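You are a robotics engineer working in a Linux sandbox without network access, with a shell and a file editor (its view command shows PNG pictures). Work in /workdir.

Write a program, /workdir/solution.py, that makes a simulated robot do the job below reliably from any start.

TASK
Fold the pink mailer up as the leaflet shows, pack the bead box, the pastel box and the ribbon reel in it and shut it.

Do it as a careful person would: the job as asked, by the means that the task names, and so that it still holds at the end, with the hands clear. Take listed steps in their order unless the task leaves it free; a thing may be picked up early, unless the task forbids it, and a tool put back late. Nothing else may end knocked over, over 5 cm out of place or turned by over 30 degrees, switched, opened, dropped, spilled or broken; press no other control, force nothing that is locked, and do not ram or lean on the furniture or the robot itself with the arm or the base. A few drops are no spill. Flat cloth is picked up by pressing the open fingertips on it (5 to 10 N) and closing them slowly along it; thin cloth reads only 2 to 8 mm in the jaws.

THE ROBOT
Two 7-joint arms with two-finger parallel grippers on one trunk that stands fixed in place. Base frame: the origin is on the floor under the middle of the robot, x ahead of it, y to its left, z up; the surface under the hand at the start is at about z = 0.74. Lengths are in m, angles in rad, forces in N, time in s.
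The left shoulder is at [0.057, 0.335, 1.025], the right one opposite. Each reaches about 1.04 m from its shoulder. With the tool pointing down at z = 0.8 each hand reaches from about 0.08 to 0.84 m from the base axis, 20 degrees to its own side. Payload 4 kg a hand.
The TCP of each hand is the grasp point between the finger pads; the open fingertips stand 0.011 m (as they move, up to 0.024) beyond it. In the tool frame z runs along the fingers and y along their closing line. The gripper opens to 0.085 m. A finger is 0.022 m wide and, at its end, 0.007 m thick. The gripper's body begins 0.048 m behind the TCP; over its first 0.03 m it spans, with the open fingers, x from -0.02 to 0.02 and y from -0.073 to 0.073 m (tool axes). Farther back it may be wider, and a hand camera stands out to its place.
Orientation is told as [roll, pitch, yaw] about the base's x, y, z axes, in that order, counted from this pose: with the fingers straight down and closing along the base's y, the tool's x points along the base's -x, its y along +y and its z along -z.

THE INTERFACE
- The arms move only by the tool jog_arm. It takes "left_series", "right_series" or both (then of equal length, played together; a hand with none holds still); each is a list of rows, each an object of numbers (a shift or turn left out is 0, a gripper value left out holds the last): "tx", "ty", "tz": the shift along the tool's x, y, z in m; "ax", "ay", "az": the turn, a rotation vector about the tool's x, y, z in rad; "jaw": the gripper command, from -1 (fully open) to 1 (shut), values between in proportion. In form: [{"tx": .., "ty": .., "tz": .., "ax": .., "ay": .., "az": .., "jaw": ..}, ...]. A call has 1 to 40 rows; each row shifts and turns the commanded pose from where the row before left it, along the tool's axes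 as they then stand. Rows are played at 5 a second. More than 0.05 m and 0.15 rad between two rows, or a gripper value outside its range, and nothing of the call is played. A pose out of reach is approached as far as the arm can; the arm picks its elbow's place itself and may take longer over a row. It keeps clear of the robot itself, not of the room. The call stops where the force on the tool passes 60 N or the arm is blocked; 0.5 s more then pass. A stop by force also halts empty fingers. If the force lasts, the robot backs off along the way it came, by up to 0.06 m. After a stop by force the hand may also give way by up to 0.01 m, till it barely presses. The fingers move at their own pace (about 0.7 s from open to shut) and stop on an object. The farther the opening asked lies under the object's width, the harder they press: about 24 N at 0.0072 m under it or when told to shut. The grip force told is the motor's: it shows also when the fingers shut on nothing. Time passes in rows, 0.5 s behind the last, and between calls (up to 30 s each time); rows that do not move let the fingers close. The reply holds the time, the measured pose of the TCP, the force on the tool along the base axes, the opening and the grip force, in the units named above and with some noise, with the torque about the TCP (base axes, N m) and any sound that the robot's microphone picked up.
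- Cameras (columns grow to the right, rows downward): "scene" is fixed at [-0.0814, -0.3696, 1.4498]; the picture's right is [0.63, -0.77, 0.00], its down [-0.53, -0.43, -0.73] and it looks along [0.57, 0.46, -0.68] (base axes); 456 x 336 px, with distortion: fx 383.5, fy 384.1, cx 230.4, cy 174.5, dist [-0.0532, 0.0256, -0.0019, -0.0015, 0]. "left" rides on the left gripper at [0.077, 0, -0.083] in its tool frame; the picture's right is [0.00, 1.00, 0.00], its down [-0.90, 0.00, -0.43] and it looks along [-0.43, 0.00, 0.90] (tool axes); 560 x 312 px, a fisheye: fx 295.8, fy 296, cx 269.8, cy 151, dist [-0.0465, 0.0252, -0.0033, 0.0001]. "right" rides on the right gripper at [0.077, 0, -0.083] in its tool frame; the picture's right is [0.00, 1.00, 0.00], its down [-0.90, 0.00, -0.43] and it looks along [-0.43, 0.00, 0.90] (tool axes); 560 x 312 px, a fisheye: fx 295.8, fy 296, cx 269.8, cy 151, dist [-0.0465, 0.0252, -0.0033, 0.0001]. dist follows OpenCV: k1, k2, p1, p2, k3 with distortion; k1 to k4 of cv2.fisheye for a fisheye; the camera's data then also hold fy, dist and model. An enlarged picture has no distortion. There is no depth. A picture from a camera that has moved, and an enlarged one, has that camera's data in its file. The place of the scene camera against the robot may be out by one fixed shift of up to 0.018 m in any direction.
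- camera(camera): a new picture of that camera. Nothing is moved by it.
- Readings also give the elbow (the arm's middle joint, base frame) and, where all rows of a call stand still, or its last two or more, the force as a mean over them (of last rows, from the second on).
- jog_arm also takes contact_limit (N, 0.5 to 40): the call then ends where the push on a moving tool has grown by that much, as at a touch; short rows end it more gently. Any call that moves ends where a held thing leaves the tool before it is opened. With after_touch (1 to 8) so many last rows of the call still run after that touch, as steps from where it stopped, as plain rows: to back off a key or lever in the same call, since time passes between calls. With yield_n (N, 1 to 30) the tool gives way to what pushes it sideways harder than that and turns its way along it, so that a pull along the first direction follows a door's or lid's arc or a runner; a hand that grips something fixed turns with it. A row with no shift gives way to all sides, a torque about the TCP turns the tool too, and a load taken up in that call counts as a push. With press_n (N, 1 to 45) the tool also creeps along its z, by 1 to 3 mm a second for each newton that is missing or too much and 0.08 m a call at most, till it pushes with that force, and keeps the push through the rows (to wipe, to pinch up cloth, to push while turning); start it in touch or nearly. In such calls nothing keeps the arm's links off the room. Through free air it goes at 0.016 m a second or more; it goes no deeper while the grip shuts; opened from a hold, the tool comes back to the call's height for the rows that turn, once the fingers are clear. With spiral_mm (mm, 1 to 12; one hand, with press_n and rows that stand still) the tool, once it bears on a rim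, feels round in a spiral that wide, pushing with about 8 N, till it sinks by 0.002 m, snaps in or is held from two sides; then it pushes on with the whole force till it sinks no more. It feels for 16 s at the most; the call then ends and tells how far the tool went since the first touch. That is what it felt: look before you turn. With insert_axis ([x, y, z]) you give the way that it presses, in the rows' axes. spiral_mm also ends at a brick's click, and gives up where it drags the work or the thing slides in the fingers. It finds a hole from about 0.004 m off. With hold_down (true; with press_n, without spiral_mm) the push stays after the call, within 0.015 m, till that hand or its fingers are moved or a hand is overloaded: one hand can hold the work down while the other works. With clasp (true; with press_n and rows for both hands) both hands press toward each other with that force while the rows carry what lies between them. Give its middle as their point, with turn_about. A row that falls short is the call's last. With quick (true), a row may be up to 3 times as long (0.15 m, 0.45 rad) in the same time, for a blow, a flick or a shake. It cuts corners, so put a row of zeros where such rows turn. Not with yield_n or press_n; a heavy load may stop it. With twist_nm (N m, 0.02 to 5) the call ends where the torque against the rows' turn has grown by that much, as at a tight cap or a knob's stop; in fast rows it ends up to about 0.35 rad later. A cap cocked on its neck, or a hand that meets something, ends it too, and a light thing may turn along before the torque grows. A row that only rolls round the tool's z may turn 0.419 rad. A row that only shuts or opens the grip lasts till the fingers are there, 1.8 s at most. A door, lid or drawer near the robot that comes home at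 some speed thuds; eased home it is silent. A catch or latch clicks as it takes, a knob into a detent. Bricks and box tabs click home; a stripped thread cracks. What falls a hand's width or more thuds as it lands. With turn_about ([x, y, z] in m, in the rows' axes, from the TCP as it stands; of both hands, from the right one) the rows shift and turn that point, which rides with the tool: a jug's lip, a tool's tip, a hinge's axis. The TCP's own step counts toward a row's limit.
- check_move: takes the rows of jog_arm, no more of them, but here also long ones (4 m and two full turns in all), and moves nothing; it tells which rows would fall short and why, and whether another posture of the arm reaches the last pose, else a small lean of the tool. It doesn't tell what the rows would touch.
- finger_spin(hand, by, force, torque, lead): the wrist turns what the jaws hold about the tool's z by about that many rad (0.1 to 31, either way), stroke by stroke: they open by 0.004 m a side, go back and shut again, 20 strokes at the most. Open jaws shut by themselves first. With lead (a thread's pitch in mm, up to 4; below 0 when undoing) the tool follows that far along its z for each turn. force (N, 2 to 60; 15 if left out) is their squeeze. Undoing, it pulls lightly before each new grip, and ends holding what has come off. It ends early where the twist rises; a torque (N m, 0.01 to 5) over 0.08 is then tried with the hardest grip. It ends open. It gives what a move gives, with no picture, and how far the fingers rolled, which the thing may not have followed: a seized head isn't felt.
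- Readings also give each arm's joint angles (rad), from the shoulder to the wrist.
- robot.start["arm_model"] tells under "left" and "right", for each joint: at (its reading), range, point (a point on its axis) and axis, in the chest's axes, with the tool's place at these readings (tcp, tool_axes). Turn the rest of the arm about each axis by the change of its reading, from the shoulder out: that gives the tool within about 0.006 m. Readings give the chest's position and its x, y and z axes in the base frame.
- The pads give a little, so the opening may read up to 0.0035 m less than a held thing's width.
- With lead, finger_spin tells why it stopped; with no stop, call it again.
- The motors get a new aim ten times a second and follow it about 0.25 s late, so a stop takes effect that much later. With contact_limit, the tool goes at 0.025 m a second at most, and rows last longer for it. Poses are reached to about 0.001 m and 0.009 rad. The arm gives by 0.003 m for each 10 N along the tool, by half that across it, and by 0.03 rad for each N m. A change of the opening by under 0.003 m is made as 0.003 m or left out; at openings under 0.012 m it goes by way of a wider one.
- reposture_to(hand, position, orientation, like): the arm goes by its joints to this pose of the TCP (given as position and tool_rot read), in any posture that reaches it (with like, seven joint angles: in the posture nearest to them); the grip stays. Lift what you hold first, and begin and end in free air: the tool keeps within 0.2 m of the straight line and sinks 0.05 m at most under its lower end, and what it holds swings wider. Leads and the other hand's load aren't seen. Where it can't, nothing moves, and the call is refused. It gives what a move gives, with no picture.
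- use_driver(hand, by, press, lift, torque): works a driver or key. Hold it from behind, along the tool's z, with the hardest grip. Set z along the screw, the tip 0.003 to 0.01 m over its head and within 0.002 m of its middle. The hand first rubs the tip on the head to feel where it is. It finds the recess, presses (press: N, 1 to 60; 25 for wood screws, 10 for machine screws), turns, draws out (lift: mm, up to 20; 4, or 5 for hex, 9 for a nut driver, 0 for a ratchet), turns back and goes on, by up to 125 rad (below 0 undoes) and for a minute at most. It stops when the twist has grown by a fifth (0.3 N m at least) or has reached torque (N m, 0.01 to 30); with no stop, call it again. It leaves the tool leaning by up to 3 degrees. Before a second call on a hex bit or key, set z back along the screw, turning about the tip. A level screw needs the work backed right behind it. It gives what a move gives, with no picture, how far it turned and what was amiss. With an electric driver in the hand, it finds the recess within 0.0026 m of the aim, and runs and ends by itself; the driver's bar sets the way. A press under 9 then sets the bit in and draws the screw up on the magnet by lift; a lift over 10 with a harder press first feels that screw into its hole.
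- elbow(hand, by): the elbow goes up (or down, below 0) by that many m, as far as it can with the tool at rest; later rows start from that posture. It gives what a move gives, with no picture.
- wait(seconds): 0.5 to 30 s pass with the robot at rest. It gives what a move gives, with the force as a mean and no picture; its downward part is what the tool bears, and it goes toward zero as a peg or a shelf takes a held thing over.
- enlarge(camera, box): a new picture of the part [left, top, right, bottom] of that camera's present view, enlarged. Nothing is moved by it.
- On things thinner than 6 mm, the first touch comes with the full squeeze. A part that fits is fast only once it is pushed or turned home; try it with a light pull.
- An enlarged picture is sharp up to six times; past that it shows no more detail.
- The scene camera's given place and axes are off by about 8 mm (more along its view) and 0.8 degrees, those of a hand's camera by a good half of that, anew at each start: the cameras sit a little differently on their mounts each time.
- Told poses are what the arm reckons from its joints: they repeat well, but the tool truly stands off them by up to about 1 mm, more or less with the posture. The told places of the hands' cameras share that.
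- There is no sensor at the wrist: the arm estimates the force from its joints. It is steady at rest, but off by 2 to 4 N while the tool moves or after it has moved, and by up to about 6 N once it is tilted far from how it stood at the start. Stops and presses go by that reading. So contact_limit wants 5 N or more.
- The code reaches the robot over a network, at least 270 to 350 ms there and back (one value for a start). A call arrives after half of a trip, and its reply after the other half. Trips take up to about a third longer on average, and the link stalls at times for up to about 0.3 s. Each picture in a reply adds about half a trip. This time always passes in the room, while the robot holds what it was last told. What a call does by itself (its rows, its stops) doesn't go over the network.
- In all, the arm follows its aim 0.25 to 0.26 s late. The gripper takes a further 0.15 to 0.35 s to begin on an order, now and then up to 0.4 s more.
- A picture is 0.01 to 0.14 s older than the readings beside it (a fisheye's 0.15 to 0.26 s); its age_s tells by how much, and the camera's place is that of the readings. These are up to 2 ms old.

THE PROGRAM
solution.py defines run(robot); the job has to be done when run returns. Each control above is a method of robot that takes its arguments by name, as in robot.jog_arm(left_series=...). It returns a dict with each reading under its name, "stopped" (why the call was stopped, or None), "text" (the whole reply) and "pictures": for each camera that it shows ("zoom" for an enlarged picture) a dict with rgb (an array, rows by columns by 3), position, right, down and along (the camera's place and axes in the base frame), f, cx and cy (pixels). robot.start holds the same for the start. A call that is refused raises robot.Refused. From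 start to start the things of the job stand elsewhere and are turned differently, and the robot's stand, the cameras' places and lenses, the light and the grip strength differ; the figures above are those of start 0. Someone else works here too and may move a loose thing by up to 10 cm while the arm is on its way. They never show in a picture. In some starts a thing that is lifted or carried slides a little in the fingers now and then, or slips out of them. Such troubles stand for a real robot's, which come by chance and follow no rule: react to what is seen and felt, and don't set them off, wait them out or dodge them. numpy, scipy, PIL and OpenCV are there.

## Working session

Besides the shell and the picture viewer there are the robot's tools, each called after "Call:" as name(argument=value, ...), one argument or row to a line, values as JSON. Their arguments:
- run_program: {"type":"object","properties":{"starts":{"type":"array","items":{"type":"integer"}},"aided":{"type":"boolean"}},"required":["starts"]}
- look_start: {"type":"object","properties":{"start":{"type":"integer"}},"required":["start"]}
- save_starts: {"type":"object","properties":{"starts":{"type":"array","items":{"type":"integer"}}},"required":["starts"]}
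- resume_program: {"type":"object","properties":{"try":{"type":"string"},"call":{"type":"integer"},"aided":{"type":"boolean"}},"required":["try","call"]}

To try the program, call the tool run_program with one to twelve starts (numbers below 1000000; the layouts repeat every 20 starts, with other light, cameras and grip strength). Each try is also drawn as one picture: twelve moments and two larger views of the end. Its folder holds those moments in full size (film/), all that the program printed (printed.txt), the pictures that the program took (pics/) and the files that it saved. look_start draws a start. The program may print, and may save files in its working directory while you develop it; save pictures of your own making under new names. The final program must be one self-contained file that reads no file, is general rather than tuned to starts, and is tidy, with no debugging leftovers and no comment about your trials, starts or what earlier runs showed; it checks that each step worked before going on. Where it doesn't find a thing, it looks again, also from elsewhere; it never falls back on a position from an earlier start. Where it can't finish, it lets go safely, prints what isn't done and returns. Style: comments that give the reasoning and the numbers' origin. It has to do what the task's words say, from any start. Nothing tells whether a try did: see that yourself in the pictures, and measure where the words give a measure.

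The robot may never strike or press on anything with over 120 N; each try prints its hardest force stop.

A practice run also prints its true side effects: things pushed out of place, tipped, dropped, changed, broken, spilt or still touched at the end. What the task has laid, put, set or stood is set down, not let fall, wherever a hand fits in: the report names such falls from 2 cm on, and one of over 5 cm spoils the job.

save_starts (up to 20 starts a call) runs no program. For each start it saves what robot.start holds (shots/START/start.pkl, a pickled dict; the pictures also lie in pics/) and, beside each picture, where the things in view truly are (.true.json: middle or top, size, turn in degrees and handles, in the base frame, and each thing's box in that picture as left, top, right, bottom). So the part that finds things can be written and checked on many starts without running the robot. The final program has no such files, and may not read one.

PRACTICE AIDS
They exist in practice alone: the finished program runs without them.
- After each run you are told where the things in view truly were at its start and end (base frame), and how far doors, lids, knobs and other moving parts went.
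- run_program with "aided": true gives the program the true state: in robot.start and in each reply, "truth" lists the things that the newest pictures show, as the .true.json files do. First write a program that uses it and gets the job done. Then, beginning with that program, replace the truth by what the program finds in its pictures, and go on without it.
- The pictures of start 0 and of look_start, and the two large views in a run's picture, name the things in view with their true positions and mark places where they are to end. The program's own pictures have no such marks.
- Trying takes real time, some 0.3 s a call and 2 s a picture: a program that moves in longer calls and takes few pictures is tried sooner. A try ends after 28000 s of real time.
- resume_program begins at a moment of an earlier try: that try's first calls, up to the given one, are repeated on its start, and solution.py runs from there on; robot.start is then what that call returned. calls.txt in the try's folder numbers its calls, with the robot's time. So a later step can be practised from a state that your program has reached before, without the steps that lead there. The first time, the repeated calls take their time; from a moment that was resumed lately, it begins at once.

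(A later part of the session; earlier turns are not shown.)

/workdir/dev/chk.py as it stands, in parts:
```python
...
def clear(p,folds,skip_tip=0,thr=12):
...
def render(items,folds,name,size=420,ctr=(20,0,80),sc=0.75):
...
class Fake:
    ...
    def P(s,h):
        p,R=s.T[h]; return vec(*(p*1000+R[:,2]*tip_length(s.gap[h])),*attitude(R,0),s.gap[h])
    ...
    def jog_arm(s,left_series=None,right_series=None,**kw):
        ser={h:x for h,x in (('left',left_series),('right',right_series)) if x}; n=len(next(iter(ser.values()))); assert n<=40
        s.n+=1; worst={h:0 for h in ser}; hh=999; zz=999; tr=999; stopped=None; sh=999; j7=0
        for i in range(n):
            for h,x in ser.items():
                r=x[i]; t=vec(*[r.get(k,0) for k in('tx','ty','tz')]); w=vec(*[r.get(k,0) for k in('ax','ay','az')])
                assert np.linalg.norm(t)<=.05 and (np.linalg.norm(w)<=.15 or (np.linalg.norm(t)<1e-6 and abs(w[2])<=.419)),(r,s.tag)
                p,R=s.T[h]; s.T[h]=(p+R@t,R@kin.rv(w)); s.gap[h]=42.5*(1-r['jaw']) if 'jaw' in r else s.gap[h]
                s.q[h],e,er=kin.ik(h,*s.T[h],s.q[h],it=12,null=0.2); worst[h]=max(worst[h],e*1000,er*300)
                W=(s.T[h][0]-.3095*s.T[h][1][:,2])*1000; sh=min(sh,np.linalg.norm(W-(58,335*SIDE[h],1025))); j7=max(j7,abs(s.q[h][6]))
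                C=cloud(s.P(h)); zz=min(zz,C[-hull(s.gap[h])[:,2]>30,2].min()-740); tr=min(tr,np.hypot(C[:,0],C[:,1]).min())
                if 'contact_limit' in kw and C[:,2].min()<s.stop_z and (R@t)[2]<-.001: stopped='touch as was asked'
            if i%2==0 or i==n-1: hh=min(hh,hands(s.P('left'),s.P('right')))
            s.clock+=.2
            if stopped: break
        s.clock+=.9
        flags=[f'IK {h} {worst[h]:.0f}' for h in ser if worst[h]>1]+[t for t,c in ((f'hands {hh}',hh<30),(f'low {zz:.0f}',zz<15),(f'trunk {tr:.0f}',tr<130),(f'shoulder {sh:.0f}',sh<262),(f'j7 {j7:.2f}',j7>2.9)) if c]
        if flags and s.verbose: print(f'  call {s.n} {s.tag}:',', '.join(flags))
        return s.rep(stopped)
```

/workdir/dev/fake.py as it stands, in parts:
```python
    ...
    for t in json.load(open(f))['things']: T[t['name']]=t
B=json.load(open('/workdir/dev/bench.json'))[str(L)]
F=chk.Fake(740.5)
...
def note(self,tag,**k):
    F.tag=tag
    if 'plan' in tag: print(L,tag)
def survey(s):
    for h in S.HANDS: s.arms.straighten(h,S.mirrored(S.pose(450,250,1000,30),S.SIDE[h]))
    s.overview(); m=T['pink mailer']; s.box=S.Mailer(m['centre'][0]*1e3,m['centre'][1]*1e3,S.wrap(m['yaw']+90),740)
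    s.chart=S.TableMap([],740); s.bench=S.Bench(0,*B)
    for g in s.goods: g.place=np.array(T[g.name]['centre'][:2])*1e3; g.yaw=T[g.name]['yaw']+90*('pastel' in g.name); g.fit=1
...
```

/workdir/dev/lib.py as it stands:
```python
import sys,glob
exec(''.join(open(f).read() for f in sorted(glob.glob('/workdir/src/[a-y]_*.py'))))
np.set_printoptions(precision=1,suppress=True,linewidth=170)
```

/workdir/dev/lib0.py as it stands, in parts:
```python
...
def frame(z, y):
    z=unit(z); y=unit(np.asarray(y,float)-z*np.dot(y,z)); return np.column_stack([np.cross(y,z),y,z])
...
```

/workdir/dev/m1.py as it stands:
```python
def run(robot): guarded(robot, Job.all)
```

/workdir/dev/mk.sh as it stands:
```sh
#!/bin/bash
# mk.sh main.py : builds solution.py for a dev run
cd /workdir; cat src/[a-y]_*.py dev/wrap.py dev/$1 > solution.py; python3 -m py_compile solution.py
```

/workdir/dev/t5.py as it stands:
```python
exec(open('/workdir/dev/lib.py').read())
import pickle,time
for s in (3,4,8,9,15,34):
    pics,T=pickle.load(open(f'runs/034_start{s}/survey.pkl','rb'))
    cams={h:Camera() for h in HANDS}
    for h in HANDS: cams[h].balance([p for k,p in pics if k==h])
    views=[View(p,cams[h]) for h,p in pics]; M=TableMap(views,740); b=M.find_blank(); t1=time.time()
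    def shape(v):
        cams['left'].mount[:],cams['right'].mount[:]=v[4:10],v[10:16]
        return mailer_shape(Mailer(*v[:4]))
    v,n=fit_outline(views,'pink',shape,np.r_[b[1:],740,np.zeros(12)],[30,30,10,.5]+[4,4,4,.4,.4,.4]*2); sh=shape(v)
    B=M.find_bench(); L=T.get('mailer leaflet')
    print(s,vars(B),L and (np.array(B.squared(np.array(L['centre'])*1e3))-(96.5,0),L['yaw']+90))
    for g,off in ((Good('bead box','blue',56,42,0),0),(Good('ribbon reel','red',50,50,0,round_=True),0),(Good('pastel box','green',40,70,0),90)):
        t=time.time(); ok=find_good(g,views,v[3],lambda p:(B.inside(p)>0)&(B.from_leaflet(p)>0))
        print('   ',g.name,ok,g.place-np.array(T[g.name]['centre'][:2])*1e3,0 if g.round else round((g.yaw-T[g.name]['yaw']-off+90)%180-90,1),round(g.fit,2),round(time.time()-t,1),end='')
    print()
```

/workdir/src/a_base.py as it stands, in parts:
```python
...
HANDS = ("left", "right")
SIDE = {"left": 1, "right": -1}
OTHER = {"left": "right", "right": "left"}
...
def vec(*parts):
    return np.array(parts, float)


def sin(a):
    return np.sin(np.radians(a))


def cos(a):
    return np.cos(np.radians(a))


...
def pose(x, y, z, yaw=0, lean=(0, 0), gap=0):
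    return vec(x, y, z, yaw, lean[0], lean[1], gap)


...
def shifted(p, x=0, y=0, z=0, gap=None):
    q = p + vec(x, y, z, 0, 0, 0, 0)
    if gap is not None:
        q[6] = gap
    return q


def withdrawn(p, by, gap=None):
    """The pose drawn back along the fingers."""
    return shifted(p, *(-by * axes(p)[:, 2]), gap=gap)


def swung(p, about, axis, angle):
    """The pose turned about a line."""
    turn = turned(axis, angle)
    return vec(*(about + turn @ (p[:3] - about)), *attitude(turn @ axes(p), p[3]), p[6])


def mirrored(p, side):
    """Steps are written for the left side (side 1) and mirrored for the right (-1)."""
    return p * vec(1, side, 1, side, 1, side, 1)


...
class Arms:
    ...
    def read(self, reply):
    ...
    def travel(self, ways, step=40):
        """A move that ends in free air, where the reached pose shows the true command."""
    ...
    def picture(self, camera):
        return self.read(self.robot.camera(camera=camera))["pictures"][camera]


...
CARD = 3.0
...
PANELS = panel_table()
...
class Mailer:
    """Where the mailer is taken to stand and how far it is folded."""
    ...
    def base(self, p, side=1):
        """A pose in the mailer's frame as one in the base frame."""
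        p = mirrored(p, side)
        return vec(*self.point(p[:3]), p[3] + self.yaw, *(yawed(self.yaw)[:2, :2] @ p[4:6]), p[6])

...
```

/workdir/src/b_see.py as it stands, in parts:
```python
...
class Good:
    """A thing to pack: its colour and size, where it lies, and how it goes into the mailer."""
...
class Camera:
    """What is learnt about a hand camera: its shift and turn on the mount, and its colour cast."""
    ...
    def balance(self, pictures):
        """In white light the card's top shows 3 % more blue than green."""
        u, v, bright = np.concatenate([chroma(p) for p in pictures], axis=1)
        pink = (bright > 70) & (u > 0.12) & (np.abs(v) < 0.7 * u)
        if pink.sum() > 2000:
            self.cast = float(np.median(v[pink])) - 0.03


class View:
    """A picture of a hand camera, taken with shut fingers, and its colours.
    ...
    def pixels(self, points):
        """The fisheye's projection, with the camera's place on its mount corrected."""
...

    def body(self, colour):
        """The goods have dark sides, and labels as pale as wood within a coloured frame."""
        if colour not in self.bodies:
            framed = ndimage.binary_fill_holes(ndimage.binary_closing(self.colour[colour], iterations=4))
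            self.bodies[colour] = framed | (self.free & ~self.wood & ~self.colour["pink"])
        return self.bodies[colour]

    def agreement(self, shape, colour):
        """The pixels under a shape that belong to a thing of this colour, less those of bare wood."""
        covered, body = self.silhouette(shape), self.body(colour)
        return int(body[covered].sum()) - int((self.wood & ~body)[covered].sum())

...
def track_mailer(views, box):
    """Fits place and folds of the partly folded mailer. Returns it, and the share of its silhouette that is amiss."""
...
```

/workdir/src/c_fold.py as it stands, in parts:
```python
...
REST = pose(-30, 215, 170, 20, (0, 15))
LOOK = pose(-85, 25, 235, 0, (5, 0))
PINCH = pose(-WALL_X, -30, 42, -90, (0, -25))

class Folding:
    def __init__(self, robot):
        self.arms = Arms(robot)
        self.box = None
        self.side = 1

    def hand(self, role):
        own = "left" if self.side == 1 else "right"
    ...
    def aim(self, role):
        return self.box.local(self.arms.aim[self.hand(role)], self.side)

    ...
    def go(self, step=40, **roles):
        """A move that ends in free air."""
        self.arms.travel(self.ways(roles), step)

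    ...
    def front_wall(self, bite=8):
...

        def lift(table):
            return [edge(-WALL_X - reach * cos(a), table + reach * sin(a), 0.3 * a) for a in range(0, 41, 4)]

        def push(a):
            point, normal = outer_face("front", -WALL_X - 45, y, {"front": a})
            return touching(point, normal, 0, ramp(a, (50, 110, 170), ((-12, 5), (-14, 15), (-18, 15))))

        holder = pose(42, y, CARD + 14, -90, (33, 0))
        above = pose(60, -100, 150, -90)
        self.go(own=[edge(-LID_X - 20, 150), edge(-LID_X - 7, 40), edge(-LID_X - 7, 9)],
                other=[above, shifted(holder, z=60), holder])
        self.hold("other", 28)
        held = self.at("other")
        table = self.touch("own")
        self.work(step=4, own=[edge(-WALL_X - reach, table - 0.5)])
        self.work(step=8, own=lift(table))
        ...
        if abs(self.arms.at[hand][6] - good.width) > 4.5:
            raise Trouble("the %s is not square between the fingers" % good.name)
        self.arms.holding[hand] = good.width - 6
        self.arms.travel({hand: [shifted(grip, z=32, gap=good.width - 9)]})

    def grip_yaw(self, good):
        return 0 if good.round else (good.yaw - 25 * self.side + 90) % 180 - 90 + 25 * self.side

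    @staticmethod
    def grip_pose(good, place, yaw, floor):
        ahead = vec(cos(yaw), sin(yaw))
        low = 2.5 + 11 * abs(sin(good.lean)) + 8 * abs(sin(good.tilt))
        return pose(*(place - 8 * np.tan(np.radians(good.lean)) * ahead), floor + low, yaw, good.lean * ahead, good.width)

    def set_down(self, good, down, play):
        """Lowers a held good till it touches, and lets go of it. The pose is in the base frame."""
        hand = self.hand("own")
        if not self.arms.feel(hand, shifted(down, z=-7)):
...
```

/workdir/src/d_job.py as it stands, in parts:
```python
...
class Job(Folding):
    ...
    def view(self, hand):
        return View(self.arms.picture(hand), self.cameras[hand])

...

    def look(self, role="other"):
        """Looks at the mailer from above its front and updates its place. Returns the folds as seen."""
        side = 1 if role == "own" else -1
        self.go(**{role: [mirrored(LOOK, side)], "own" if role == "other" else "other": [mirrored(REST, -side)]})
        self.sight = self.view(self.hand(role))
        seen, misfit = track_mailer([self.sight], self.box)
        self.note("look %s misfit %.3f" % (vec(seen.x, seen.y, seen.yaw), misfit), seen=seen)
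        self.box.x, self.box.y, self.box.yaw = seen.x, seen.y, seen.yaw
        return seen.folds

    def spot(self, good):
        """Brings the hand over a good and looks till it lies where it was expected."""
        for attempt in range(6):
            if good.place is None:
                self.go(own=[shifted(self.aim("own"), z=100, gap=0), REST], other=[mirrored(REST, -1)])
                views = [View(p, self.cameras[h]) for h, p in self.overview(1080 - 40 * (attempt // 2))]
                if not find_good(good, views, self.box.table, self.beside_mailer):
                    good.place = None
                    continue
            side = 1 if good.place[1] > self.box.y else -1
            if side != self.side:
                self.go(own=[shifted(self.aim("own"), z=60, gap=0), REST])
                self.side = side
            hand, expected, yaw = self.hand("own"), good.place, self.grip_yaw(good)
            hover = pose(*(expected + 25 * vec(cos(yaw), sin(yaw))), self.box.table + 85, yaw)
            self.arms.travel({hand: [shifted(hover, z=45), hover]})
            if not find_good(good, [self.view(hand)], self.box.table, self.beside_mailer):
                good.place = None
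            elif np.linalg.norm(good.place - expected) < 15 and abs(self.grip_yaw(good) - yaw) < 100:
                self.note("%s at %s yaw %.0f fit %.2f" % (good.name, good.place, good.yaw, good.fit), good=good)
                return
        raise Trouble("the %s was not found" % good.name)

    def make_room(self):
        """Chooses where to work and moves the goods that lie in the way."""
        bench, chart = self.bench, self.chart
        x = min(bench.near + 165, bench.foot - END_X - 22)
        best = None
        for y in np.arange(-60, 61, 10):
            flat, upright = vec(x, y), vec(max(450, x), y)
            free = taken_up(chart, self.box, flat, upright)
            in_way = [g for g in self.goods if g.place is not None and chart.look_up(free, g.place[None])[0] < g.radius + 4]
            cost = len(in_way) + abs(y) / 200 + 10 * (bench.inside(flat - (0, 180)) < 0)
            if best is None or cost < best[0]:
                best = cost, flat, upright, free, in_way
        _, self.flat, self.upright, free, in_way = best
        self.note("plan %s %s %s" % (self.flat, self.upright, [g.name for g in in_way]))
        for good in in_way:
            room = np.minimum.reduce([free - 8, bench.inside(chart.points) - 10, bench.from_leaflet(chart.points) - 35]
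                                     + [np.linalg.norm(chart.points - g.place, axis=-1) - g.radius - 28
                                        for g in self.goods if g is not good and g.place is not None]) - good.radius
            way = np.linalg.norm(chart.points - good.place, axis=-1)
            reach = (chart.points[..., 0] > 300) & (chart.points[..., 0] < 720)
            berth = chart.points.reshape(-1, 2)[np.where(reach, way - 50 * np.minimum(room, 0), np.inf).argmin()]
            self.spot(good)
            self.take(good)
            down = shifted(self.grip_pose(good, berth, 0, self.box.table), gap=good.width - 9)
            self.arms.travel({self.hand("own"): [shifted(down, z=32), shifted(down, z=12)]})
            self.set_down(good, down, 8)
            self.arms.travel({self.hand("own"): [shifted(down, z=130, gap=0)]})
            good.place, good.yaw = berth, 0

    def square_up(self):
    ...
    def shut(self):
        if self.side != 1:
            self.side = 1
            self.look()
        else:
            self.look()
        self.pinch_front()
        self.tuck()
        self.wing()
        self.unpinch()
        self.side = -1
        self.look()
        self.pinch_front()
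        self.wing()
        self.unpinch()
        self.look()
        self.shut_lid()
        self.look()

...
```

```bash
cd /workdir; python3 - <<'E'
import json
B={0:(200,-430),1:(235,-335),2:(250,-400),3:(198,-430),4:(298,-330),5:(260,-495),6:(195,-495),7:(335,-385),8:(298,-482),9:(198,-378),10:(200,-430),11:(252,-360),12:(305,-480),13:(280,-375),14:(246,-482),15:(198,-430),16:(250,-415),17:(250,-375),18:(330,-365),19:(195,-375)}
json.dump({str(k):[n,r,n+485,r+400] for k,(n,r) in B.items()},open('dev/bench.json','w'))
s=open('src/b_see.py').read()
s=s.replace('''            self.bodies[colour] = framed | (self.free & ~self.wood & ~self.colour["pink"])''','''            self.bodies[colour] = framed | (self.free & ~self.wood & ~self.colour["pink"])
            if colour == "red":
                self.bodies[colour] |= self.colour["pink"]''')
open('src/b_see.py','w').write(s)
E
python3 dev/t5.py; ls shots; dev/mk.sh m1.py; for L in 0 1 2 3 4 5 6 7 8 9; do timeout 300 python3 dev/fake.py $L; done 2>&1 | head -120
```

```text
< truncated: earlier output is in /tmp/bash_jobs.1000/25eab9e01efe/stdout >
0.0: hands 28
  call 139 shut gap 0.0: hands 28
  call 142 pressed: hands 29
  call 146 bead box at [ 304. -276.] yaw 0 fit 1.00: IK right 164, shoulder 169
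  call 147 bead box at [ 304. -276.] yaw 0 fit 1.00: IK right 172, shoulder 162, j7 2.91
  call 148 bead box at [ 304. -276.] yaw 0 fit 1.00: IK right 172, shoulder 162, j7 2.91
  call 149 gripped 42.0: IK right 151, shoulder 173, j7 2.92
  call 150 gripped 42.0: IK right 86, shoulder 206
  call 156 ribbon reel at [ 388. -304.] yaw 0 fit 1.00: IK right 17, shoulder 240
  call 157 ribbon reel at [ 388. -304.] yaw 0 fit 1.00: IK right 23, shoulder 235
  call 158 ribbon reel at [ 388. -304.] yaw 0 fit 1.00: IK right 24, shoulder 235
  call 159 gripped 50.0: IK right 9, shoulder 242
  call 160 gripped 50.0: shoulder 262
time 527 calls 208
1 plan [400.  20.] [450.  20.] ['bead box', 'pastel box']
  call 29 look [341.  18.  -2.] misfit 0.000: shoulder 260
  call 31 look [341.  18.  -2.] misfit 0.000: shoulder 260
  call 111 shut gap 0.0: hands 29
  call 112 shut gap 0.0: hands 28
  call 113 shut gap 0.0: hands 28
  call 114 shut gap 0.0: hands 28
  call 117 pressed: hands 29
  call 137 shut gap 0.0: hands 29
  call 138 shut gap 0.0: hands 28
  call 139 shut gap 0.0: hands 28
  call 140 shut gap 0.0: hands 28
  call 143 pressed: hands 29
time 528 calls 209
2 plan [415. -10.] [450. -10.] ['ribbon reel']
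  call 76 look [450. -10.   0.] misfit 0.000: j7 2.91
  call 101 shut gap 0.0: hands 29
  call 102 shut gap 0.0: hands 28
  call 103 shut gap 0.0: hands 28
  call 104 shut gap 0.0: hands 28
  call 107 pressed: hands 29
  call 127 shut gap 0.0: hands 29
  call 128 shut gap 0.0: hands 28
  call 129 shut gap 0.0: hands 28
  call 130 shut gap 0.0: hands 28
  call 133 pressed: hands 29
time 516 calls 199
3 plan [363.   0.] [450.   0.] ['pastel box']
  call 24 look [363.   0.   0.] misfit 0.000: trunk 114
  call 27 look [363.   0.   0.] misfit 0.000: trunk 127
  call 29 look [363.   0.   0.] misfit 0.000: trunk 128
  call 30 lift 1: trunk 108
  call 31 lift 1: trunk 128
  call 75 look [450.   0.   0.] misfit 0.000: j7 2.91
  call 100 shut gap 0.0: hands 29
  call 101 shut gap 0.0: hands 28
  call 102 shut gap 0.0: hands 28
  call 103 shut gap 0.0: hands 28
  call 106 pressed: hands 29
  call 126 shut gap 0.0: hands 29
  call 127 shut gap 0.0: hands 28
  call 128 shut gap 0.0: hands 28
  call 129 shut gap 0.0: hands 28
  call 132 pressed: hands 29
  call 135 look [450.   0.   0.] misfit 0.000: j7 3.01
  call 136 bead box at [ 429. -339.] yaw -127 fit 1.00: j7 3.01
  call 137 bead box at [ 429. -339.] yaw -127 fit 1.00: j7 3.00
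  call 138 bead box at [ 429. -339.] yaw -127 fit 1.00: j7 3.00
  call 139 gripped 42.0: j7 3.05
time 507 calls 198
4 plan [463.   0.] [463.   0.] []
  call 30 look [463.   0.   0.] misfit 0.000: j7 2.92
  call 32 lifted: j7 2.90
  call 66 look [463.   0.   0.] misfit 0.000: j7 2.91
  call 91 shut gap 0.0: hands 29
  call 92 shut gap 0.0: hands 28
  call 93 shut gap 0.0: hands 28
  call 94 shut gap 0.0: hands 28
  call 97 pressed: hands 29
  call 117 shut gap 0.0: hands 29
  call 118 shut gap 0.0: hands 28
  call 119 shut gap 0.0: hands 28
  call 120 shut gap 0.0: hands 28
  call 123 pressed: hands 29
  call 126 look [463.   0.   0.] misfit 0.000: IK right 43
time 494 calls 189
5 plan [425. -50.] [450. -50.] []
  call 66 look [450. -50.   0.] misfit 0.000: j7 2.93
  call 91 shut gap 0.0: hands 29
  call 92 shut gap 0.0: hands 28
  call 93 shut gap 0.0: hands 28
  call 94 shut gap 0.0: hands 28
  call 97 pressed: hands 29
  call 117 shut gap 0.0: hands 29
  call 118 shut gap 0.0: hands 28
  call 119 shut gap 0.0: hands 28
  call 120 shut gap 0.0: hands 28
  call 123 pressed: hands 29
  call 147 look [450. -50.   0.] misfit 0.000: j7 2.94
time 494 calls 189
6 plan [360.   0.] [450.   0.] ['pastel box']
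  call 24 look [360.   0.   0.] misfit 0.000: trunk 111
  call 27 look [360.   0.   0.] misfit 0.000: trunk 124
  call 28 look [360.   0.   0.] misfit 0.000: trunk 127
Still running in the background as job /tmp/bash_jobs.1000/25eab9e01efe (pid 4985).
```

```bash
cd /workdir; kill -- -$(cat /tmp/bash_jobs.1000/25eab9e01efe/pid); head -20 /tmp/bash_jobs.1000/25eab9e01efe/stdout; python3 - <<'E'
import json,glob,numpy as np
B=json.load(open('dev/bench.json'))
for L in range(20):
    T={}
    for f in glob.glob(f'/workdir/shots/{L}/pics/*.true.json'):
        for t in json.load(open(f))['things']: T[t['name']]=t
    print(L,B[str(L)][:2],*[f"{n[:6]} {T[n]['centre'][0]*1e3:.0f},{T[n]['centre'][1]*1e3:.0f} y{T[n]['yaw']:.0f} |" if n in T else n+' ?' for n in ('pink mailer','bead box','ribbon reel','pastel box')], [n for n in T if 'mailer' not in n and n not in ('bead box','ribbon reel','pastel box')])
E
```

```text
3 {'yaw': np.float64(0.0), 'near': np.float64(198.0), 'right': np.float64(-430.0), 'foot': np.float64(682.0), 'leaflet': np.float64(-60.0)} (array([680.5, -53. ]), -2.0)
    bead box True [-0.2  0.4] -0.1 0.97 0.2    ribbon reel True [-0.8  0.4] 0 0.96 0.2    pastel box True [0.7 0.2] -0.3 0.97 0.2
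4 {'yaw': np.float64(0.0), 'near': np.float64(298.0), 'right': np.float64(-330.0), 'foot': np.float64(794.0), 'leaflet': np.float64(72.0)} None
    bead box True [ 2.1 -0.6] 0.5 0.94 0.2    ribbon reel True [ 0.2 -1.5] 0 0.91 0.2    pastel box False [ 1.  -0.6] -0.1 0.57 0.1
8 {'yaw': np.float64(0.0), 'near': np.float64(298.0), 'right': np.float64(-482.0), 'foot': np.float64(786.0), 'leaflet': np.float64(-176.0)} None
    bead box True [-0.6 -3.1] -1.0 0.84 0.2    ribbon reel True [ 0.5 -1.5] 0 0.93 0.2    pastel box True [ 0.2 -0.9] 2.5 0.97 0.2
9 {'yaw': np.float64(0.0), 'near': np.float64(198.0), 'right': np.float64(-378.0), 'foot': np.float64(682.0), 'leaflet': np.float64(20.0)} (array([678.5,  17. ]), 2.0)
    bead box True [-0.3 -1.3] 0.3 0.7 0.2    ribbon reel True [ 0.2 -2.1] 0 0.91 0.2    pastel box False [ 0.3 -0. ] -0.6 0.48 0.2
15 {'yaw': np.float64(0.0), 'near': np.float64(198.0), 'right': np.float64(-430.0), 'foot': np.float64(682.0), 'leaflet': np.float64(-20.0)} (array([681.5, -22. ]), -1.0)
    bead box True [-1.1  0.8] 0.6 0.95 0.2    ribbon reel True [ 0.5 -0.8] 0 0.8 0.2    pastel box True [-2.2  0.9] -0.7 0.97 0.2
34 {'yaw': np.float64(0.0), 'near': np.float64(246.0), 'right': np.float64(-482.0), 'foot': np.float64(734.0), 'leaflet': np.float64(-72.0)} (array([732.5, -66. ]), -2.0)
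    bead box True [ 1.1 -0.6] 1.5 0.87 0.2    ribbon reel True [ 0.2 -1.6] 0 0.84 0.2    pastel box True [-0.8  1.4] 0.2 0.98 0.2
0
1
10
11
12
13
14
15
0 [200, -430] pink m 395,78 y-73 | bead b 291,-147 y-56 | ribbon 409,-231 y136 | pastel 413,370 y-97 | []
1 [235, -335] pink m 341,18 y-92 | bead b 488,-244 y-156 | ribbon 580,-181 y131 | pastel 445,274 y-97 | []
2 [250, -400] pink m 412,-27 y-113 | bead b 516,-326 y83 | ribbon 436,-280 y-162 | pastel 510,293 y12 | ['owl wing']
3 [198, -430] pink m 367,-47 y-91 | bead b 429,-339 y-127 | ribbon 540,-253 y-97 | pastel 508,242 y124 | []
4 [298, -330] pink m 444,-15 y-67 | bead b 739,-185 y-23 | ribbon 620,-250 y66 | pastel 543,345 y-25 | ['owl wing']
5 [260, -495] pink m 408,-83 y-93 | bead b 591,-332 y-98 | ribbon 490,-357 y153 | pastel 553,197 y-132 | ['owl wing']
6 [195, -495] pink m 312,-87 y-97 | bead b 577,-339 y-51 | ribbon 435,-324 y-86 | pastel 614,185 y133 | ['owl wing']
7 [335, -385] pink m 489,45 y-100 | bead b 467,-297 y166 | ribbon 592,-240 y47 | pastel 671,197 y-154 | []
8 [298, -482] pink m 481,-72 y-60 | bead b 507,-364 y115 | ribbon 629,-360 y-29 | pastel 692,231 y-44 | []
9 [198, -378] pink m 453,80 y27 | bead b 272,-222 y44 | ribbon 504,-208 y-17 | pastel 590,286 y124 | []
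10 [200, -430] pink m 412,11 y-141 | bead b 519,-351 y-100 | ribbon 342,-234 y-81 | pastel 454,259 y110 | []
11 [252, -360] pink m 406,41 y-82 | bead b 427,-313 y42 | ribbon 589,-267 y51 | pastel 556,334 y-3 | []
12 [305, -480] pink m 457,-172 y-80 | bead b 599,-382 y111 | ribbon 381,-402 y52 | pastel 595,198 y-72 | []
13 [280, -375] pink m 444,67 y-69 | bead b 329,-151 y-99 | ribbon 422,-186 y74 | pastel 459,401 y-64 | []
14 [246, -482] pink m 405,-157 y-76 | bead b 663,-385 y-127 | ribbon 369,-419 y-154 | pastel 498,228 y158 | ['owl wing']
15 [198, -430] pink m 326,-25 y-97 | bead b 565,-234 y-108 | ribbon 354,-315 y-51 | pastel 485,323 y-178 | ['owl wing', 'owl beak', 'eye disc']
16 [250, -415] pink m 429,-50 y-101 | bead b 489,-344 y156 | ribbon 647,-283 y119 | pastel 634,151 y-162 | []
17 [250, -375] pink m 432,80 y-122 | bead b 398,-196 y-121 | ribbon 538,-208 y146 | pastel 624,271 y-33 | []
18 [330, -365] pink m 485,52 y-63 | bead b 585,-259 y125 | ribbon 721,-139 y-65 | pastel 711,324 y-129 | []
19 [195, -375] pink m 339,18 y-99 | bead b 622,-233 y69 | ribbon 487,-266 y142 | pastel 629,240 y63 | []
```

```bash
cd /workdir; cat > dev/t8.py <<'E'
exec(open('/workdir/dev/lib.py').read())
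import pickle,time
ims=[]
for s in (4,9,3):
    pics,T=pickle.load(open(f'runs/034_start{s}/survey.pkl','rb'))
    cams={h:Camera() for h in HANDS}
    for h in HANDS: cams[h].balance([p for k,p in pics if k==h])
    views=[View(p,cams[h]) for h,p in pics]
    row=[]
    for n,c in (('pastel box','green'),('bead box','blue')):
      for v in views:
        px=v.pixels(np.array(T[n]['centre'])*1e3)
        if not (35<px[0]<525 and 35<px[1]<277) or len(row)>=6: continue
        x,y=px.astype(int); sl=np.s_[y-35:y+35,x-35:x+35]
        rgb=np.array(v.picture['rgb'])[sl][...,::-1]
        m=np.zeros_like(rgb); m[v.wood[sl]]=(0,120,180); m[v.colour['pink'][sl]]=(200,100,255); m[v.colour[c][sl]]=(0,255,0); m[v.body(c)[sl]]+=np.uint8((50,0,0))
        row.append(cv2.resize(np.vstack([rgb,m]),None,fx=3,fy=3,interpolation=cv2.INTER_NEAREST))
    row+=[row[0]*0]*(6-len(row)); ims.append(np.hstack(row))
cv2.imwrite('dev/a.png',np.vstack(ims))
E
python3 dev/t8.py; python3 - <<'E'
import pickle
s=pickle.load(open('/workdir/shots/0/start.pkl','rb'))
print(s['arm_model']['left'])
E
```

```text
{'at': [-0.54262, 0.40317, -1.00793, 1.46328, 0.34121, 1.46241, 2.67402], 'range': [[-3.05433, 3.05433], [-2.19911, 2.19911], [-3.05433, 3.05433], [0.03491, 2.53073], [-3.05433, 3.05433], [-2.04204, 2.04204], [-3.05433, 3.05433]], 'point': [[0.06, 0.33, -0.1284], [0.0572, 0.3346, 0.0], [0.1246, 0.3827, 0.1935], [0.1928, 0.4198, 0.3891], [0.3754, 0.3213, 0.3685], [0.4694, 0.2738, 0.3569], [0.4692, 0.2739, 0.1894]], 'axis': [[0.0, 0.0, -1.0], [-0.5163, 0.8564, 0.0], [0.336, 0.2026, 0.9198], [0.3907, 0.8586, -0.3318], [0.8881, -0.4464, -0.1094], [0.4492, 0.8934, 0.0008], [-0.0008, 0.0013, -1.0]], 'slides': [False, False, False, False, False, False, False], 'tcp': [0.4691, 0.2741, 0.0474], 'tool_axes':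 [[-1.0, -0.0017, 0.0008], [-0.0017, 1.0, 0.0013], [-0.0008, 0.0013, -1.0]]}
```

View /workdir/dev/a.png

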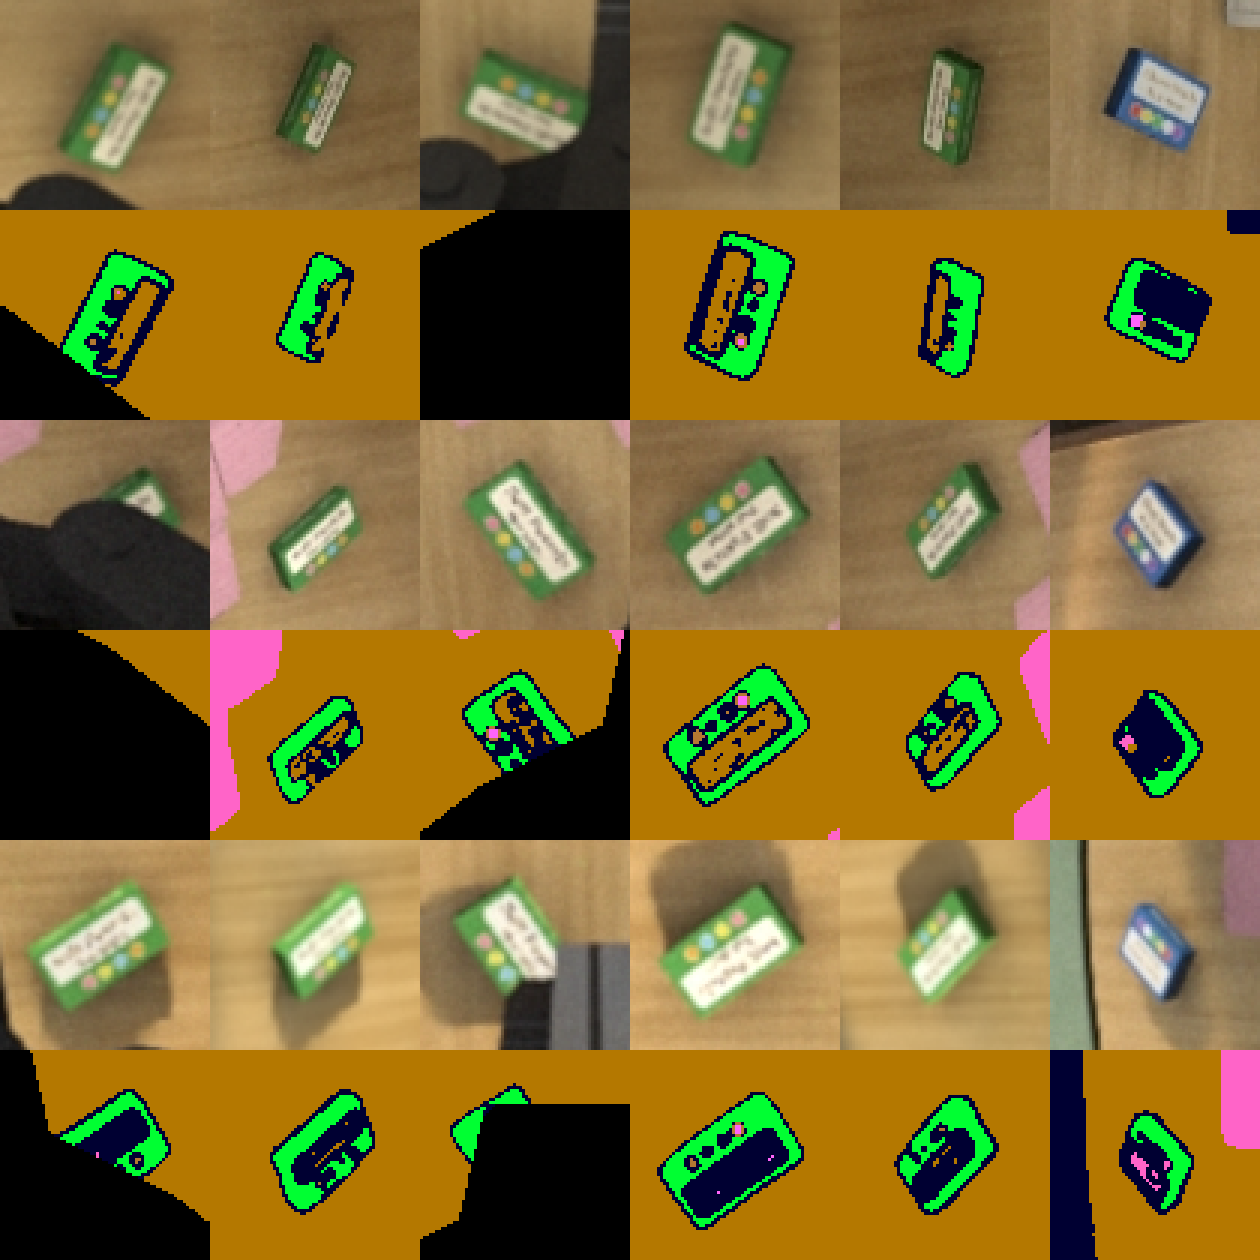

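```bash
cd /workdir; python3 - <<'E'
s=open('src/b_see.py').read()
old=s[s.index('    def body(self, colour):'):s.index('    def agreement(')]
new='''    def body(self, colour):
        """The goods are convex; they have dark sides, and labels as pale as wood in a coloured frame."""
        if colour not in self.bodies:
            patches = ndimage.binary_closing(self.colour[colour], iterations=4).astype(np.uint8)
            for outline in cv2.findContours(patches, cv2.RETR_EXTERNAL, cv2.CHAIN_APPROX_SIMPLE)[0]:
                cv2.fillConvexPoly(patches, cv2.convexHull(outline), 1)
            other = self.free & ~self.wood & (~self.colour["pink"] | (colour == "red"))
            self.bodies[colour] = (patches > 0) | other
        return self.bodies[colour]

'''
s=s.replace(old,new)
open('src/b_see.py','w').write(s)

s=open('src/c_fold.py').read()
old=s[s.index('    def grip_yaw(self, good):'):s.index('    @staticmethod\n    def grip_pose')]
new='''    def grip_yaw(self, good):
        """The turn nearest to the wrist's easy one that keeps the wrist a fair way from the shoulder."""
        def strain(yaw):
            grip = self.grip_pose(good, good.place, yaw, self.box.table)
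            span = np.linalg.norm(withdrawn(grip, WRIST)[:3] - SHOULDER * (1, self.side, 1))
            return abs(yaw * self.side - 25) + 10 * max(285 - span, span - 660, 0)

        turns = np.arange(-360, 361, 30) if good.round else good.yaw + np.arange(-540, 541, 180)
        return min((yaw for yaw in turns if -30 <= yaw * self.side <= 290), key=strain)

'''
s=s.replace(old,new)
s=s.replace('''PINCH = pose(''','''SHOULDER, WRIST = vec(57, 335, 1025), 333
PINCH = pose(''',1)
open('src/c_fold.py','w').write(s)
s=open('dev/chk.py').read()
s=s.replace("hh<30","hh<26").replace("j7>2.9)","j7>2.97)").replace("tr<130","tr<105").replace("sh<262","sh<255")
open('dev/chk.py','w').write(s)
E
python3 dev/t5.py | grep -v yaw; dev/mk.sh m1.py; (for L in 0 9 13 15 12; do echo L$L; timeout 300 python3 dev/fake.py $L; done > /tmp/f1.txt 2>&1 &  for L in 4 18 14 10 6; do echo L$L; timeout 300 python3 dev/fake.py $L; done > /tmp/f2.txt 2>&1; wait); cat /tmp/f1.txt /tmp/f2.txt
```

```text
    bead box True [-0.2  0.4] -0.1 1.0 0.2    ribbon reel True [-0.8  0.4] 0 0.96 0.2    pastel box True [0.7 0.2] -0.3 0.97 0.2
    bead box True [ 2.1 -0.6] 0.5 0.94 0.2    ribbon reel True [ 0.2 -1.5] 0 0.91 0.2    pastel box True [ 1.  -0.6] -0.1 0.96 0.1
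    bead box True [-0.6 -3.1] -1.0 0.85 0.2    ribbon reel True [ 0.5 -1.5] 0 0.93 0.2    pastel box True [ 0.2 -0.9] 2.5 0.97 0.2
    bead box True [-0.3 -1.3] 0.3 0.91 0.2    ribbon reel True [ 0.2 -2.1] 0 0.91 0.2    pastel box True [ 0.3 -0. ] -0.6 0.96 0.2
    bead box True [-1.1  0.8] 0.6 0.98 0.2    ribbon reel True [ 0.5 -0.8] 0 0.8 0.2    pastel box True [-2.2  0.9] -0.7 0.97 0.2
    bead box True [ 1.1 -0.6] 1.5 0.89 0.2    ribbon reel True [ 0.2 -1.6] 0 0.84 0.2    pastel box True [-0.8  1.4] 0.2 0.98 0.2
L0
0 plan [365.   0.] [450.   0.] ['bead box', 'ribbon reel']
  call 13 gripped 42.0: IK right 135, shoulder 165
  call 14 gripped 42.0: IK right 142, shoulder 161
  call 15 set down -7.2: IK right 145, shoulder 161
  call 16 set down -7.2: IK right 114, shoulder 180
  call 22 gripped 50.0: IK right 4, shoulder 237
  call 23 gripped 50.0: IK right 11, shoulder 234
  call 24 set down -7.3: IK right 16, shoulder 231
  call 25 set down -7.3: shoulder 241
time 537 calls 208
L9
9 plan [363.  40.] [450.  40.] ['ribbon reel', 'pastel box']
  call 17 set down -7.3: IK right 292, j7 3.05
  call 27 set down -7.0: IK right 378, j7 3.05
  call 28 look [453.  80. 117.] misfit 0.000: IK right 189, hands 0, j7 3.05
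  call 34 look [453.  80. 117.] misfit 0.000: IK right 22, hands 0, trunk 49, j7 3.05
  call 35 look [403.  40.  90.] misfit 0.000: IK right 6, trunk 61, j7 3.05
time 581 calls 217
L13
13 plan [445.   0.] [450.   0.] ['bead box', 'ribbon reel']
  call 13 gripped 42.0: IK right 51, shoulder 211
  call 14 gripped 42.0: IK right 57, shoulder 208
  call 15 set down -7.2: IK right 59, shoulder 207
  call 16 set down -7.2: IK right 33, shoulder 222
  call 22 gripped 50.0: IK right 16, shoulder 231
  call 23 gripped 50.0: IK right 23, shoulder 228
  call 24 set down -7.3: IK right 28, shoulder 225
  call 25 set down -7.3: IK right 10, shoulder 235
time 540 calls 208
L15
15 plan [363.   0.] [450.   0.] []
time 500 calls 189
L12
12 plan [470. -20.] [470. -20.] []
time 500 calls 190
L4
4 plan [463.   0.] [463.   0.] []
  call 126 look [463.   0.   0.] misfit 0.000: IK right 43
time 494 calls 189
L18
18 plan [495.  30.] [495.  30.] []
  call 15 look [495.  30.   0.] misfit 0.000: IK right 212
  call 16 look [495.  30.   0.] misfit 0.000: IK right 174
  call 17 look [495.  30.   0.] misfit 0.000: IK right 177
  call 25 lift 2: IK right 210
time 498 calls 189
L14
14 plan [411.   0.] [450.   0.] ['pastel box']
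time 521 calls 199
L10
10 plan [365.  30.] [450.  30.] ['pastel box']
time 519 calls 199
L6
6 plan [360.   0.] [450.   0.] ['pastel box']
  call 30 lift 1: trunk 105
time 511 calls 198
```

```bash
cd /workdir; python3 - <<'E'
s=open('src/c_fold.py').read()
old=s[s.index('    def grip_yaw(self, good):'):s.index('    @staticmethod\n    def grip_pose')]
new='''    def span(self, p):
        """How far the wrist is from its shoulder in a pose of the base frame."""
        return np.linalg.norm(withdrawn(p, WRIST)[:3] - SHOULDER * (1, self.side, 1))

    def grip_yaw(self, good, any_way=False):
        """The turn nearest to the wrist's easy one that keeps the wrist a fair way from the shoulder."""
        def strain(yaw):
            span = self.span(self.grip_pose(good, good.place, yaw, self.box.table))
            return abs(yaw * self.side - 25) + 10 * max(285 - span, span - 680, 0)

        turns = np.arange(-360, 361, 30) if good.round or any_way else good.yaw + np.arange(-540, 541, 180)
        return min((yaw for yaw in turns if -30 <= yaw * self.side <= 290), key=strain)

    def hover(self, good, yaw, height):
        """A pose from which the camera sees a good beside the fingers, leaning as far as the reach needs."""
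        upright = pose(*(good.place + 25 * vec(cos(yaw), sin(yaw))), self.box.table + height, yaw)
        outward = upright[:3] - SHOULDER * (1, self.side, 1)
        across = vec(-outward[1], outward[0], 0) / np.hypot(*outward[:2])
        leaning = [swung(upright, vec(*good.place, self.box.table), across, a) for a in (0, -8, 8, -16, 16, -24, 24)]
        return next((p for p in leaning if 285 < self.span(p) < 680), upright)

'''
s=s.replace(old,new)
s=s.replace('''holder = pose(42, y, CARD + 14, -90, (33, 0))''','''holder = pose(42, y, CARD + 14, -130, (25.3, -21.2))''')
open('src/c_fold.py','w').write(s)
s=open('src/d_job.py').read()
s=s.replace('''            hover = pose(*(expected + 25 * vec(cos(yaw), sin(yaw))), self.box.table + 85, yaw)
            self.arms.travel({hand: [shifted(hover, z=45), hover]})
''','''            self.arms.travel({hand: [self.hover(good, yaw, 130), self.hover(good, yaw, 85)]})
''')
s=s.replace('''            down = shifted(self.grip_pose(good, berth, 0, self.box.table), gap=good.width - 9)
''','''            good.place = berth
            good.yaw = self.grip_yaw(good, any_way=True)
            down = shifted(self.grip_pose(good, berth, good.yaw, self.box.table), gap=good.width - 9)
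''').replace('''            good.place, good.yaw = berth, 0
''','')
s=s.replace('''        if self.side != 1:
            self.side = 1
            self.look()
        else:
            self.look()
''','''        self.side = 1
        self.look()
''')
open('src/d_job.py','w').write(s)
s=open('dev/chk.py').read()
s=s.replace("print(f'  call {s.n} {s.tag}:',', '.join(flags))","print(f'  call {s.n} {s.tag}:',', '.join(flags),*[f'{h[0]}{s.P(h).round()}' for h in ser])")
open('dev/chk.py','w').write(s)
E
dev/mk.sh m1.py; (for L in 0 9 13; do echo L$L; timeout 300 python3 dev/fake.py $L; done > /tmp/f1.txt 2>&1 &  for L in 4 "18 60" "7 -60"; do echo L$L; timeout 300 python3 dev/fake.py $L; done > /tmp/f2.txt 2>&1; wait); cat /tmp/f1.txt /tmp/f2.txt; cat dev/kin.py
```

```text
L0
0 plan [365.   0.] [450.   0.] ['bead box', 'ribbon reel']
time 533 calls 208
L9
9 plan [363.  40.] [450.  40.] ['ribbon reel', 'pastel box']
  call 17 set down -7.3: IK right 272, j7 3.05 r[658. 151. 910.  97.  13.   7.   0.]
  call 27 set down -7.0: IK right 364, j7 3.05 l[275. -44. 910. 137. -13.  -7.   0.] r[514.  16. 975. 117.  -2.   4.   0.]
  call 28 look [453.  80. 117.] misfit 0.000: IK right 189, hands 0, j7 3.05 l[566. 226. 764.  27.   0.  -0.   0.] r[340. -66. 764.  27.   0.   0.   0.]
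  call 34 look [453.  80. 117.] misfit 0.000: IK right 22, hands 0, trunk 49, j7 3.05 l[188.  10. 910. 110. -15.   0.   0.] r[428. -45. 975.  90.   0.   5.   0.]
  call 35 look [403.  40.  90.] misfit 0.000: IK right 6, trunk 61, j7 3.05 l[240. 123. 764.  90.   0.   0.   0.] r[570. -39. 764.   0.   0.   0.   0.]
time 580 calls 217
L13
13 plan [445.   0.] [450.   0.] ['bead box', 'ribbon reel']
time 534 calls 208
L4
4 plan [463.   0.] [463.   0.] []
time 495 calls 189
L18 60
18 plan [495.  30.] [495.  30.] []
  call 30 look [495.  60.   0.] misfit 0.000: j7 2.98 l[743. 217. 788.  25.   0.  70.   0.]
time 499 calls 189
L7 -60
7 plan [500.   0.] [500.   0.] ['bead box']
time 517 calls 199
import numpy as np, pickle
from scipy.spatial.transform import Rotation as Rot
AM=pickle.load(open('/workdir/shots/0/start.pkl','rb'))['arm_model']
CH=np.array([0,0,1.025])
def rv(w):
    t=np.linalg.norm(w)
    if t<1e-12: return np.eye(3)
    k=w/t; K=np.array([[0,-k[2],k[1]],[k[2],0,-k[0]],[-k[1],k[0],0]])
    return np.eye(3)+np.sin(t)*K+(1-np.cos(t))*K@K
def fk(h,q):
    m=AM[h]; R=np.eye(3); t=np.zeros(3); P=[];A=[]
    for i in range(7):
        p=np.array(m['point'][i]); a=np.array(m['axis'][i]); a=a/np.linalg.norm(a)
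        P.append(R@p+t+CH); A.append(R@a)
        Ri=rv(a*(q[i]-m['at'][i])); t=t+R@(p-Ri@p); R=R@Ri
    return R@np.array(m['tcp'])+t+CH, R@np.array(m['tool_axes']).T, np.array(P), np.array(A)
LO={h:np.array(AM[h]['range'])[:,0] for h in AM}; HI={h:np.array(AM[h]['range'])[:,1] for h in AM}
Q0={h:np.array(AM[h]['at']) for h in AM}
def ik(h,p,R,q,it=30,null=0.05):
    q=q.copy()
    for k in range(it):
        t,Rt,P,A=fk(h,q)
        e=np.r_[p-t,0.3*Rot.from_matrix(R@Rt.T).as_rotvec()]
        J=np.vstack([np.cross(A,t-P).T,0.3*A.T])
        Ji=J.T@np.linalg.inv(J@J.T+1e-5*np.eye(6))
        g=np.zeros(7)
        g+=np.maximum(0,LO[h]+0.3-q)*3-np.maximum(0,q-HI[h]+0.3)*3
        g[:3]+=0.3*(Q0[h]-q)[:3]
        dq=Ji@e+(np.eye(7)-Ji@J)@g*null*(k<it-5)
        dq*=min(1,0.3/np.abs(dq).max().clip(1e-9))
        q=np.clip(q+dq,LO[h],HI[h])
    t,Rt,P,A=fk(h,q)
    return q,np.linalg.norm(p-t),Rot.from_matrix(R@Rt.T).magnitude()
if __name__=='__main__':
    for h in AM:
        t,R,P,A=fk(h,Q0[h]); print(t,R,P)
        print(np.linalg.norm(P[3]-P[1]),np.linalg.norm(P[5]-P[3]),np.linalg.norm(t-P[5]))
```

```bash
cd /workdir; python3 - <<'E'
s=open('src/d_job.py').read()
old=s[s.index('    def look(self, role="other"):'):s.index('    def spot(self, good):')]
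new='''    def station(self, hand, p):
        """A pose beside the mailer that doesn't turn with it."""
        return Mailer(self.box.x, self.box.y, 0, self.box.table).base(p, SIDE[hand])

    def look(self, role="other"):
        """Looks at the mailer from above its front and updates its place. Returns the folds as seen."""
        hand = self.hand(role)
        self.arms.travel({hand: [self.station(hand, LOOK)], OTHER[hand]: [self.station(OTHER[hand], REST)]})
        self.sight = self.view(hand)
        seen, misfit = track_mailer([self.sight], self.box)
        self.note("look %s misfit %.3f" % (vec(seen.x, seen.y, seen.yaw), misfit), seen=seen)
        self.box.x, self.box.y, self.box.yaw = seen.x, seen.y, seen.yaw
        return seen.folds

    def retire(self, *hands):
        """Takes hands up and to their own sides."""
        high = {h: self.arms.aim[h].copy() for h in hands}
        for p in high.values():
            p[2], p[6] = max(p[2], self.box.table + 130), 0
        self.arms.travel({h: [high[h], self.station(h, REST)] for h in hands})

'''
s=s.replace(old,new)
s=s.replace('''                self.go(own=[shifted(self.aim("own"), z=100, gap=0), REST], other=[mirrored(REST, -1)])
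''','''                self.retire(*HANDS)
''').replace('''                self.go(own=[shifted(self.aim("own"), z=60, gap=0), REST])
''','''                self.retire(self.hand("own"))
''')
open('src/d_job.py','w').write(s)
E
dev/mk.sh m1.py; timeout 300 python3 dev/fake.py 9 &
cat > dev/t9.py <<'E'
exec(open('/workdir/dev/lib.py').read())
import chk
folds={n:90 for n in PANELS if any(k in n for k in ('ear','outer','top','inner'))}; folds.update(front=90,back=90)
goods=[Good("bead box", "blue", 56, 42, (24, 42), lean=-18, tilt=17),Good("ribbon reel", "red", 50, 50, (27, -29), lean=-18, tilt=-8, round_=True),Good("pastel box", "green", 40, 70, (-28, -10))]
ims=[]
for g in goods:
    level=Folding.grip_pose(g,vec(*g.berth),0,CARD)
    down=swung(level,vec(*g.berth,CARD),(1,0,0),g.tilt); down=shifted(down,z=g.width/2*abs(sin(g.tilt)),gap=g.width)
    print(g.name,down)
    for p in (shifted(down,x=-8,z=85),shifted(down,x=-2,z=45),shifted(down,z=26),down,shifted(down,z=1.5,gap=g.width+8),withdrawn(shifted(down,z=1.5,gap=g.width+8),28),shifted(withdrawn(shifted(down,z=1.5,gap=g.width+8),28),x=-7,z=37)):
        print('  ',chk.clear(p,folds,thr=8))
    ims.append(chk.render([shifted(down,gap=g.width+8)],folds,None,size=330,sc=1))
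cv2.imwrite('dev/a.png',np.vstack(ims))
E
python3 dev/t9.py; wait
```

```text
bead box [ 26.6  39.6  17.   -2.7 -18.3 -16.4  42. ]
   {'z': 118}
   {'z': 78}
   {'z': 59}
   {'floor': (3, 0), 'z': 33}
   {'floor': (3, 0), 'z': 33}
   {'z': 59}
   {'z': 96}
ribbon reel [ 29.6 -28.   13.4   1.3 -18.1   7.7  50. ]
   {'z': 120}
   {'z': 80}
   {'lid': (7, 105), 'z': 61}
   {'floor': (3, 0), 'lid': (7, 105), 'z': 35}
   {'floor': (4, 0), 'lid': (6, 104), 'right top': (7, 53), 'right inner': (6, 50), 'z': 36}
   {'z': 62}
   {'z': 99}
pastel box [-28.  -10.    5.5   0.    0.    0.   70. ]
   {'z': 123}
   {'z': 83}
   {'z': 64}
   {'floor': (2, 0), 'z': 38}
   {'floor': (4, 0), 'right top': (8, 59), 'right inner': (7, 59), 'z': 39}
   {'z': 67}
   {'z': 104}
9 plan [363.  40.] [450.  40.] ['ribbon reel', 'pastel box']
time 566 calls 217
```

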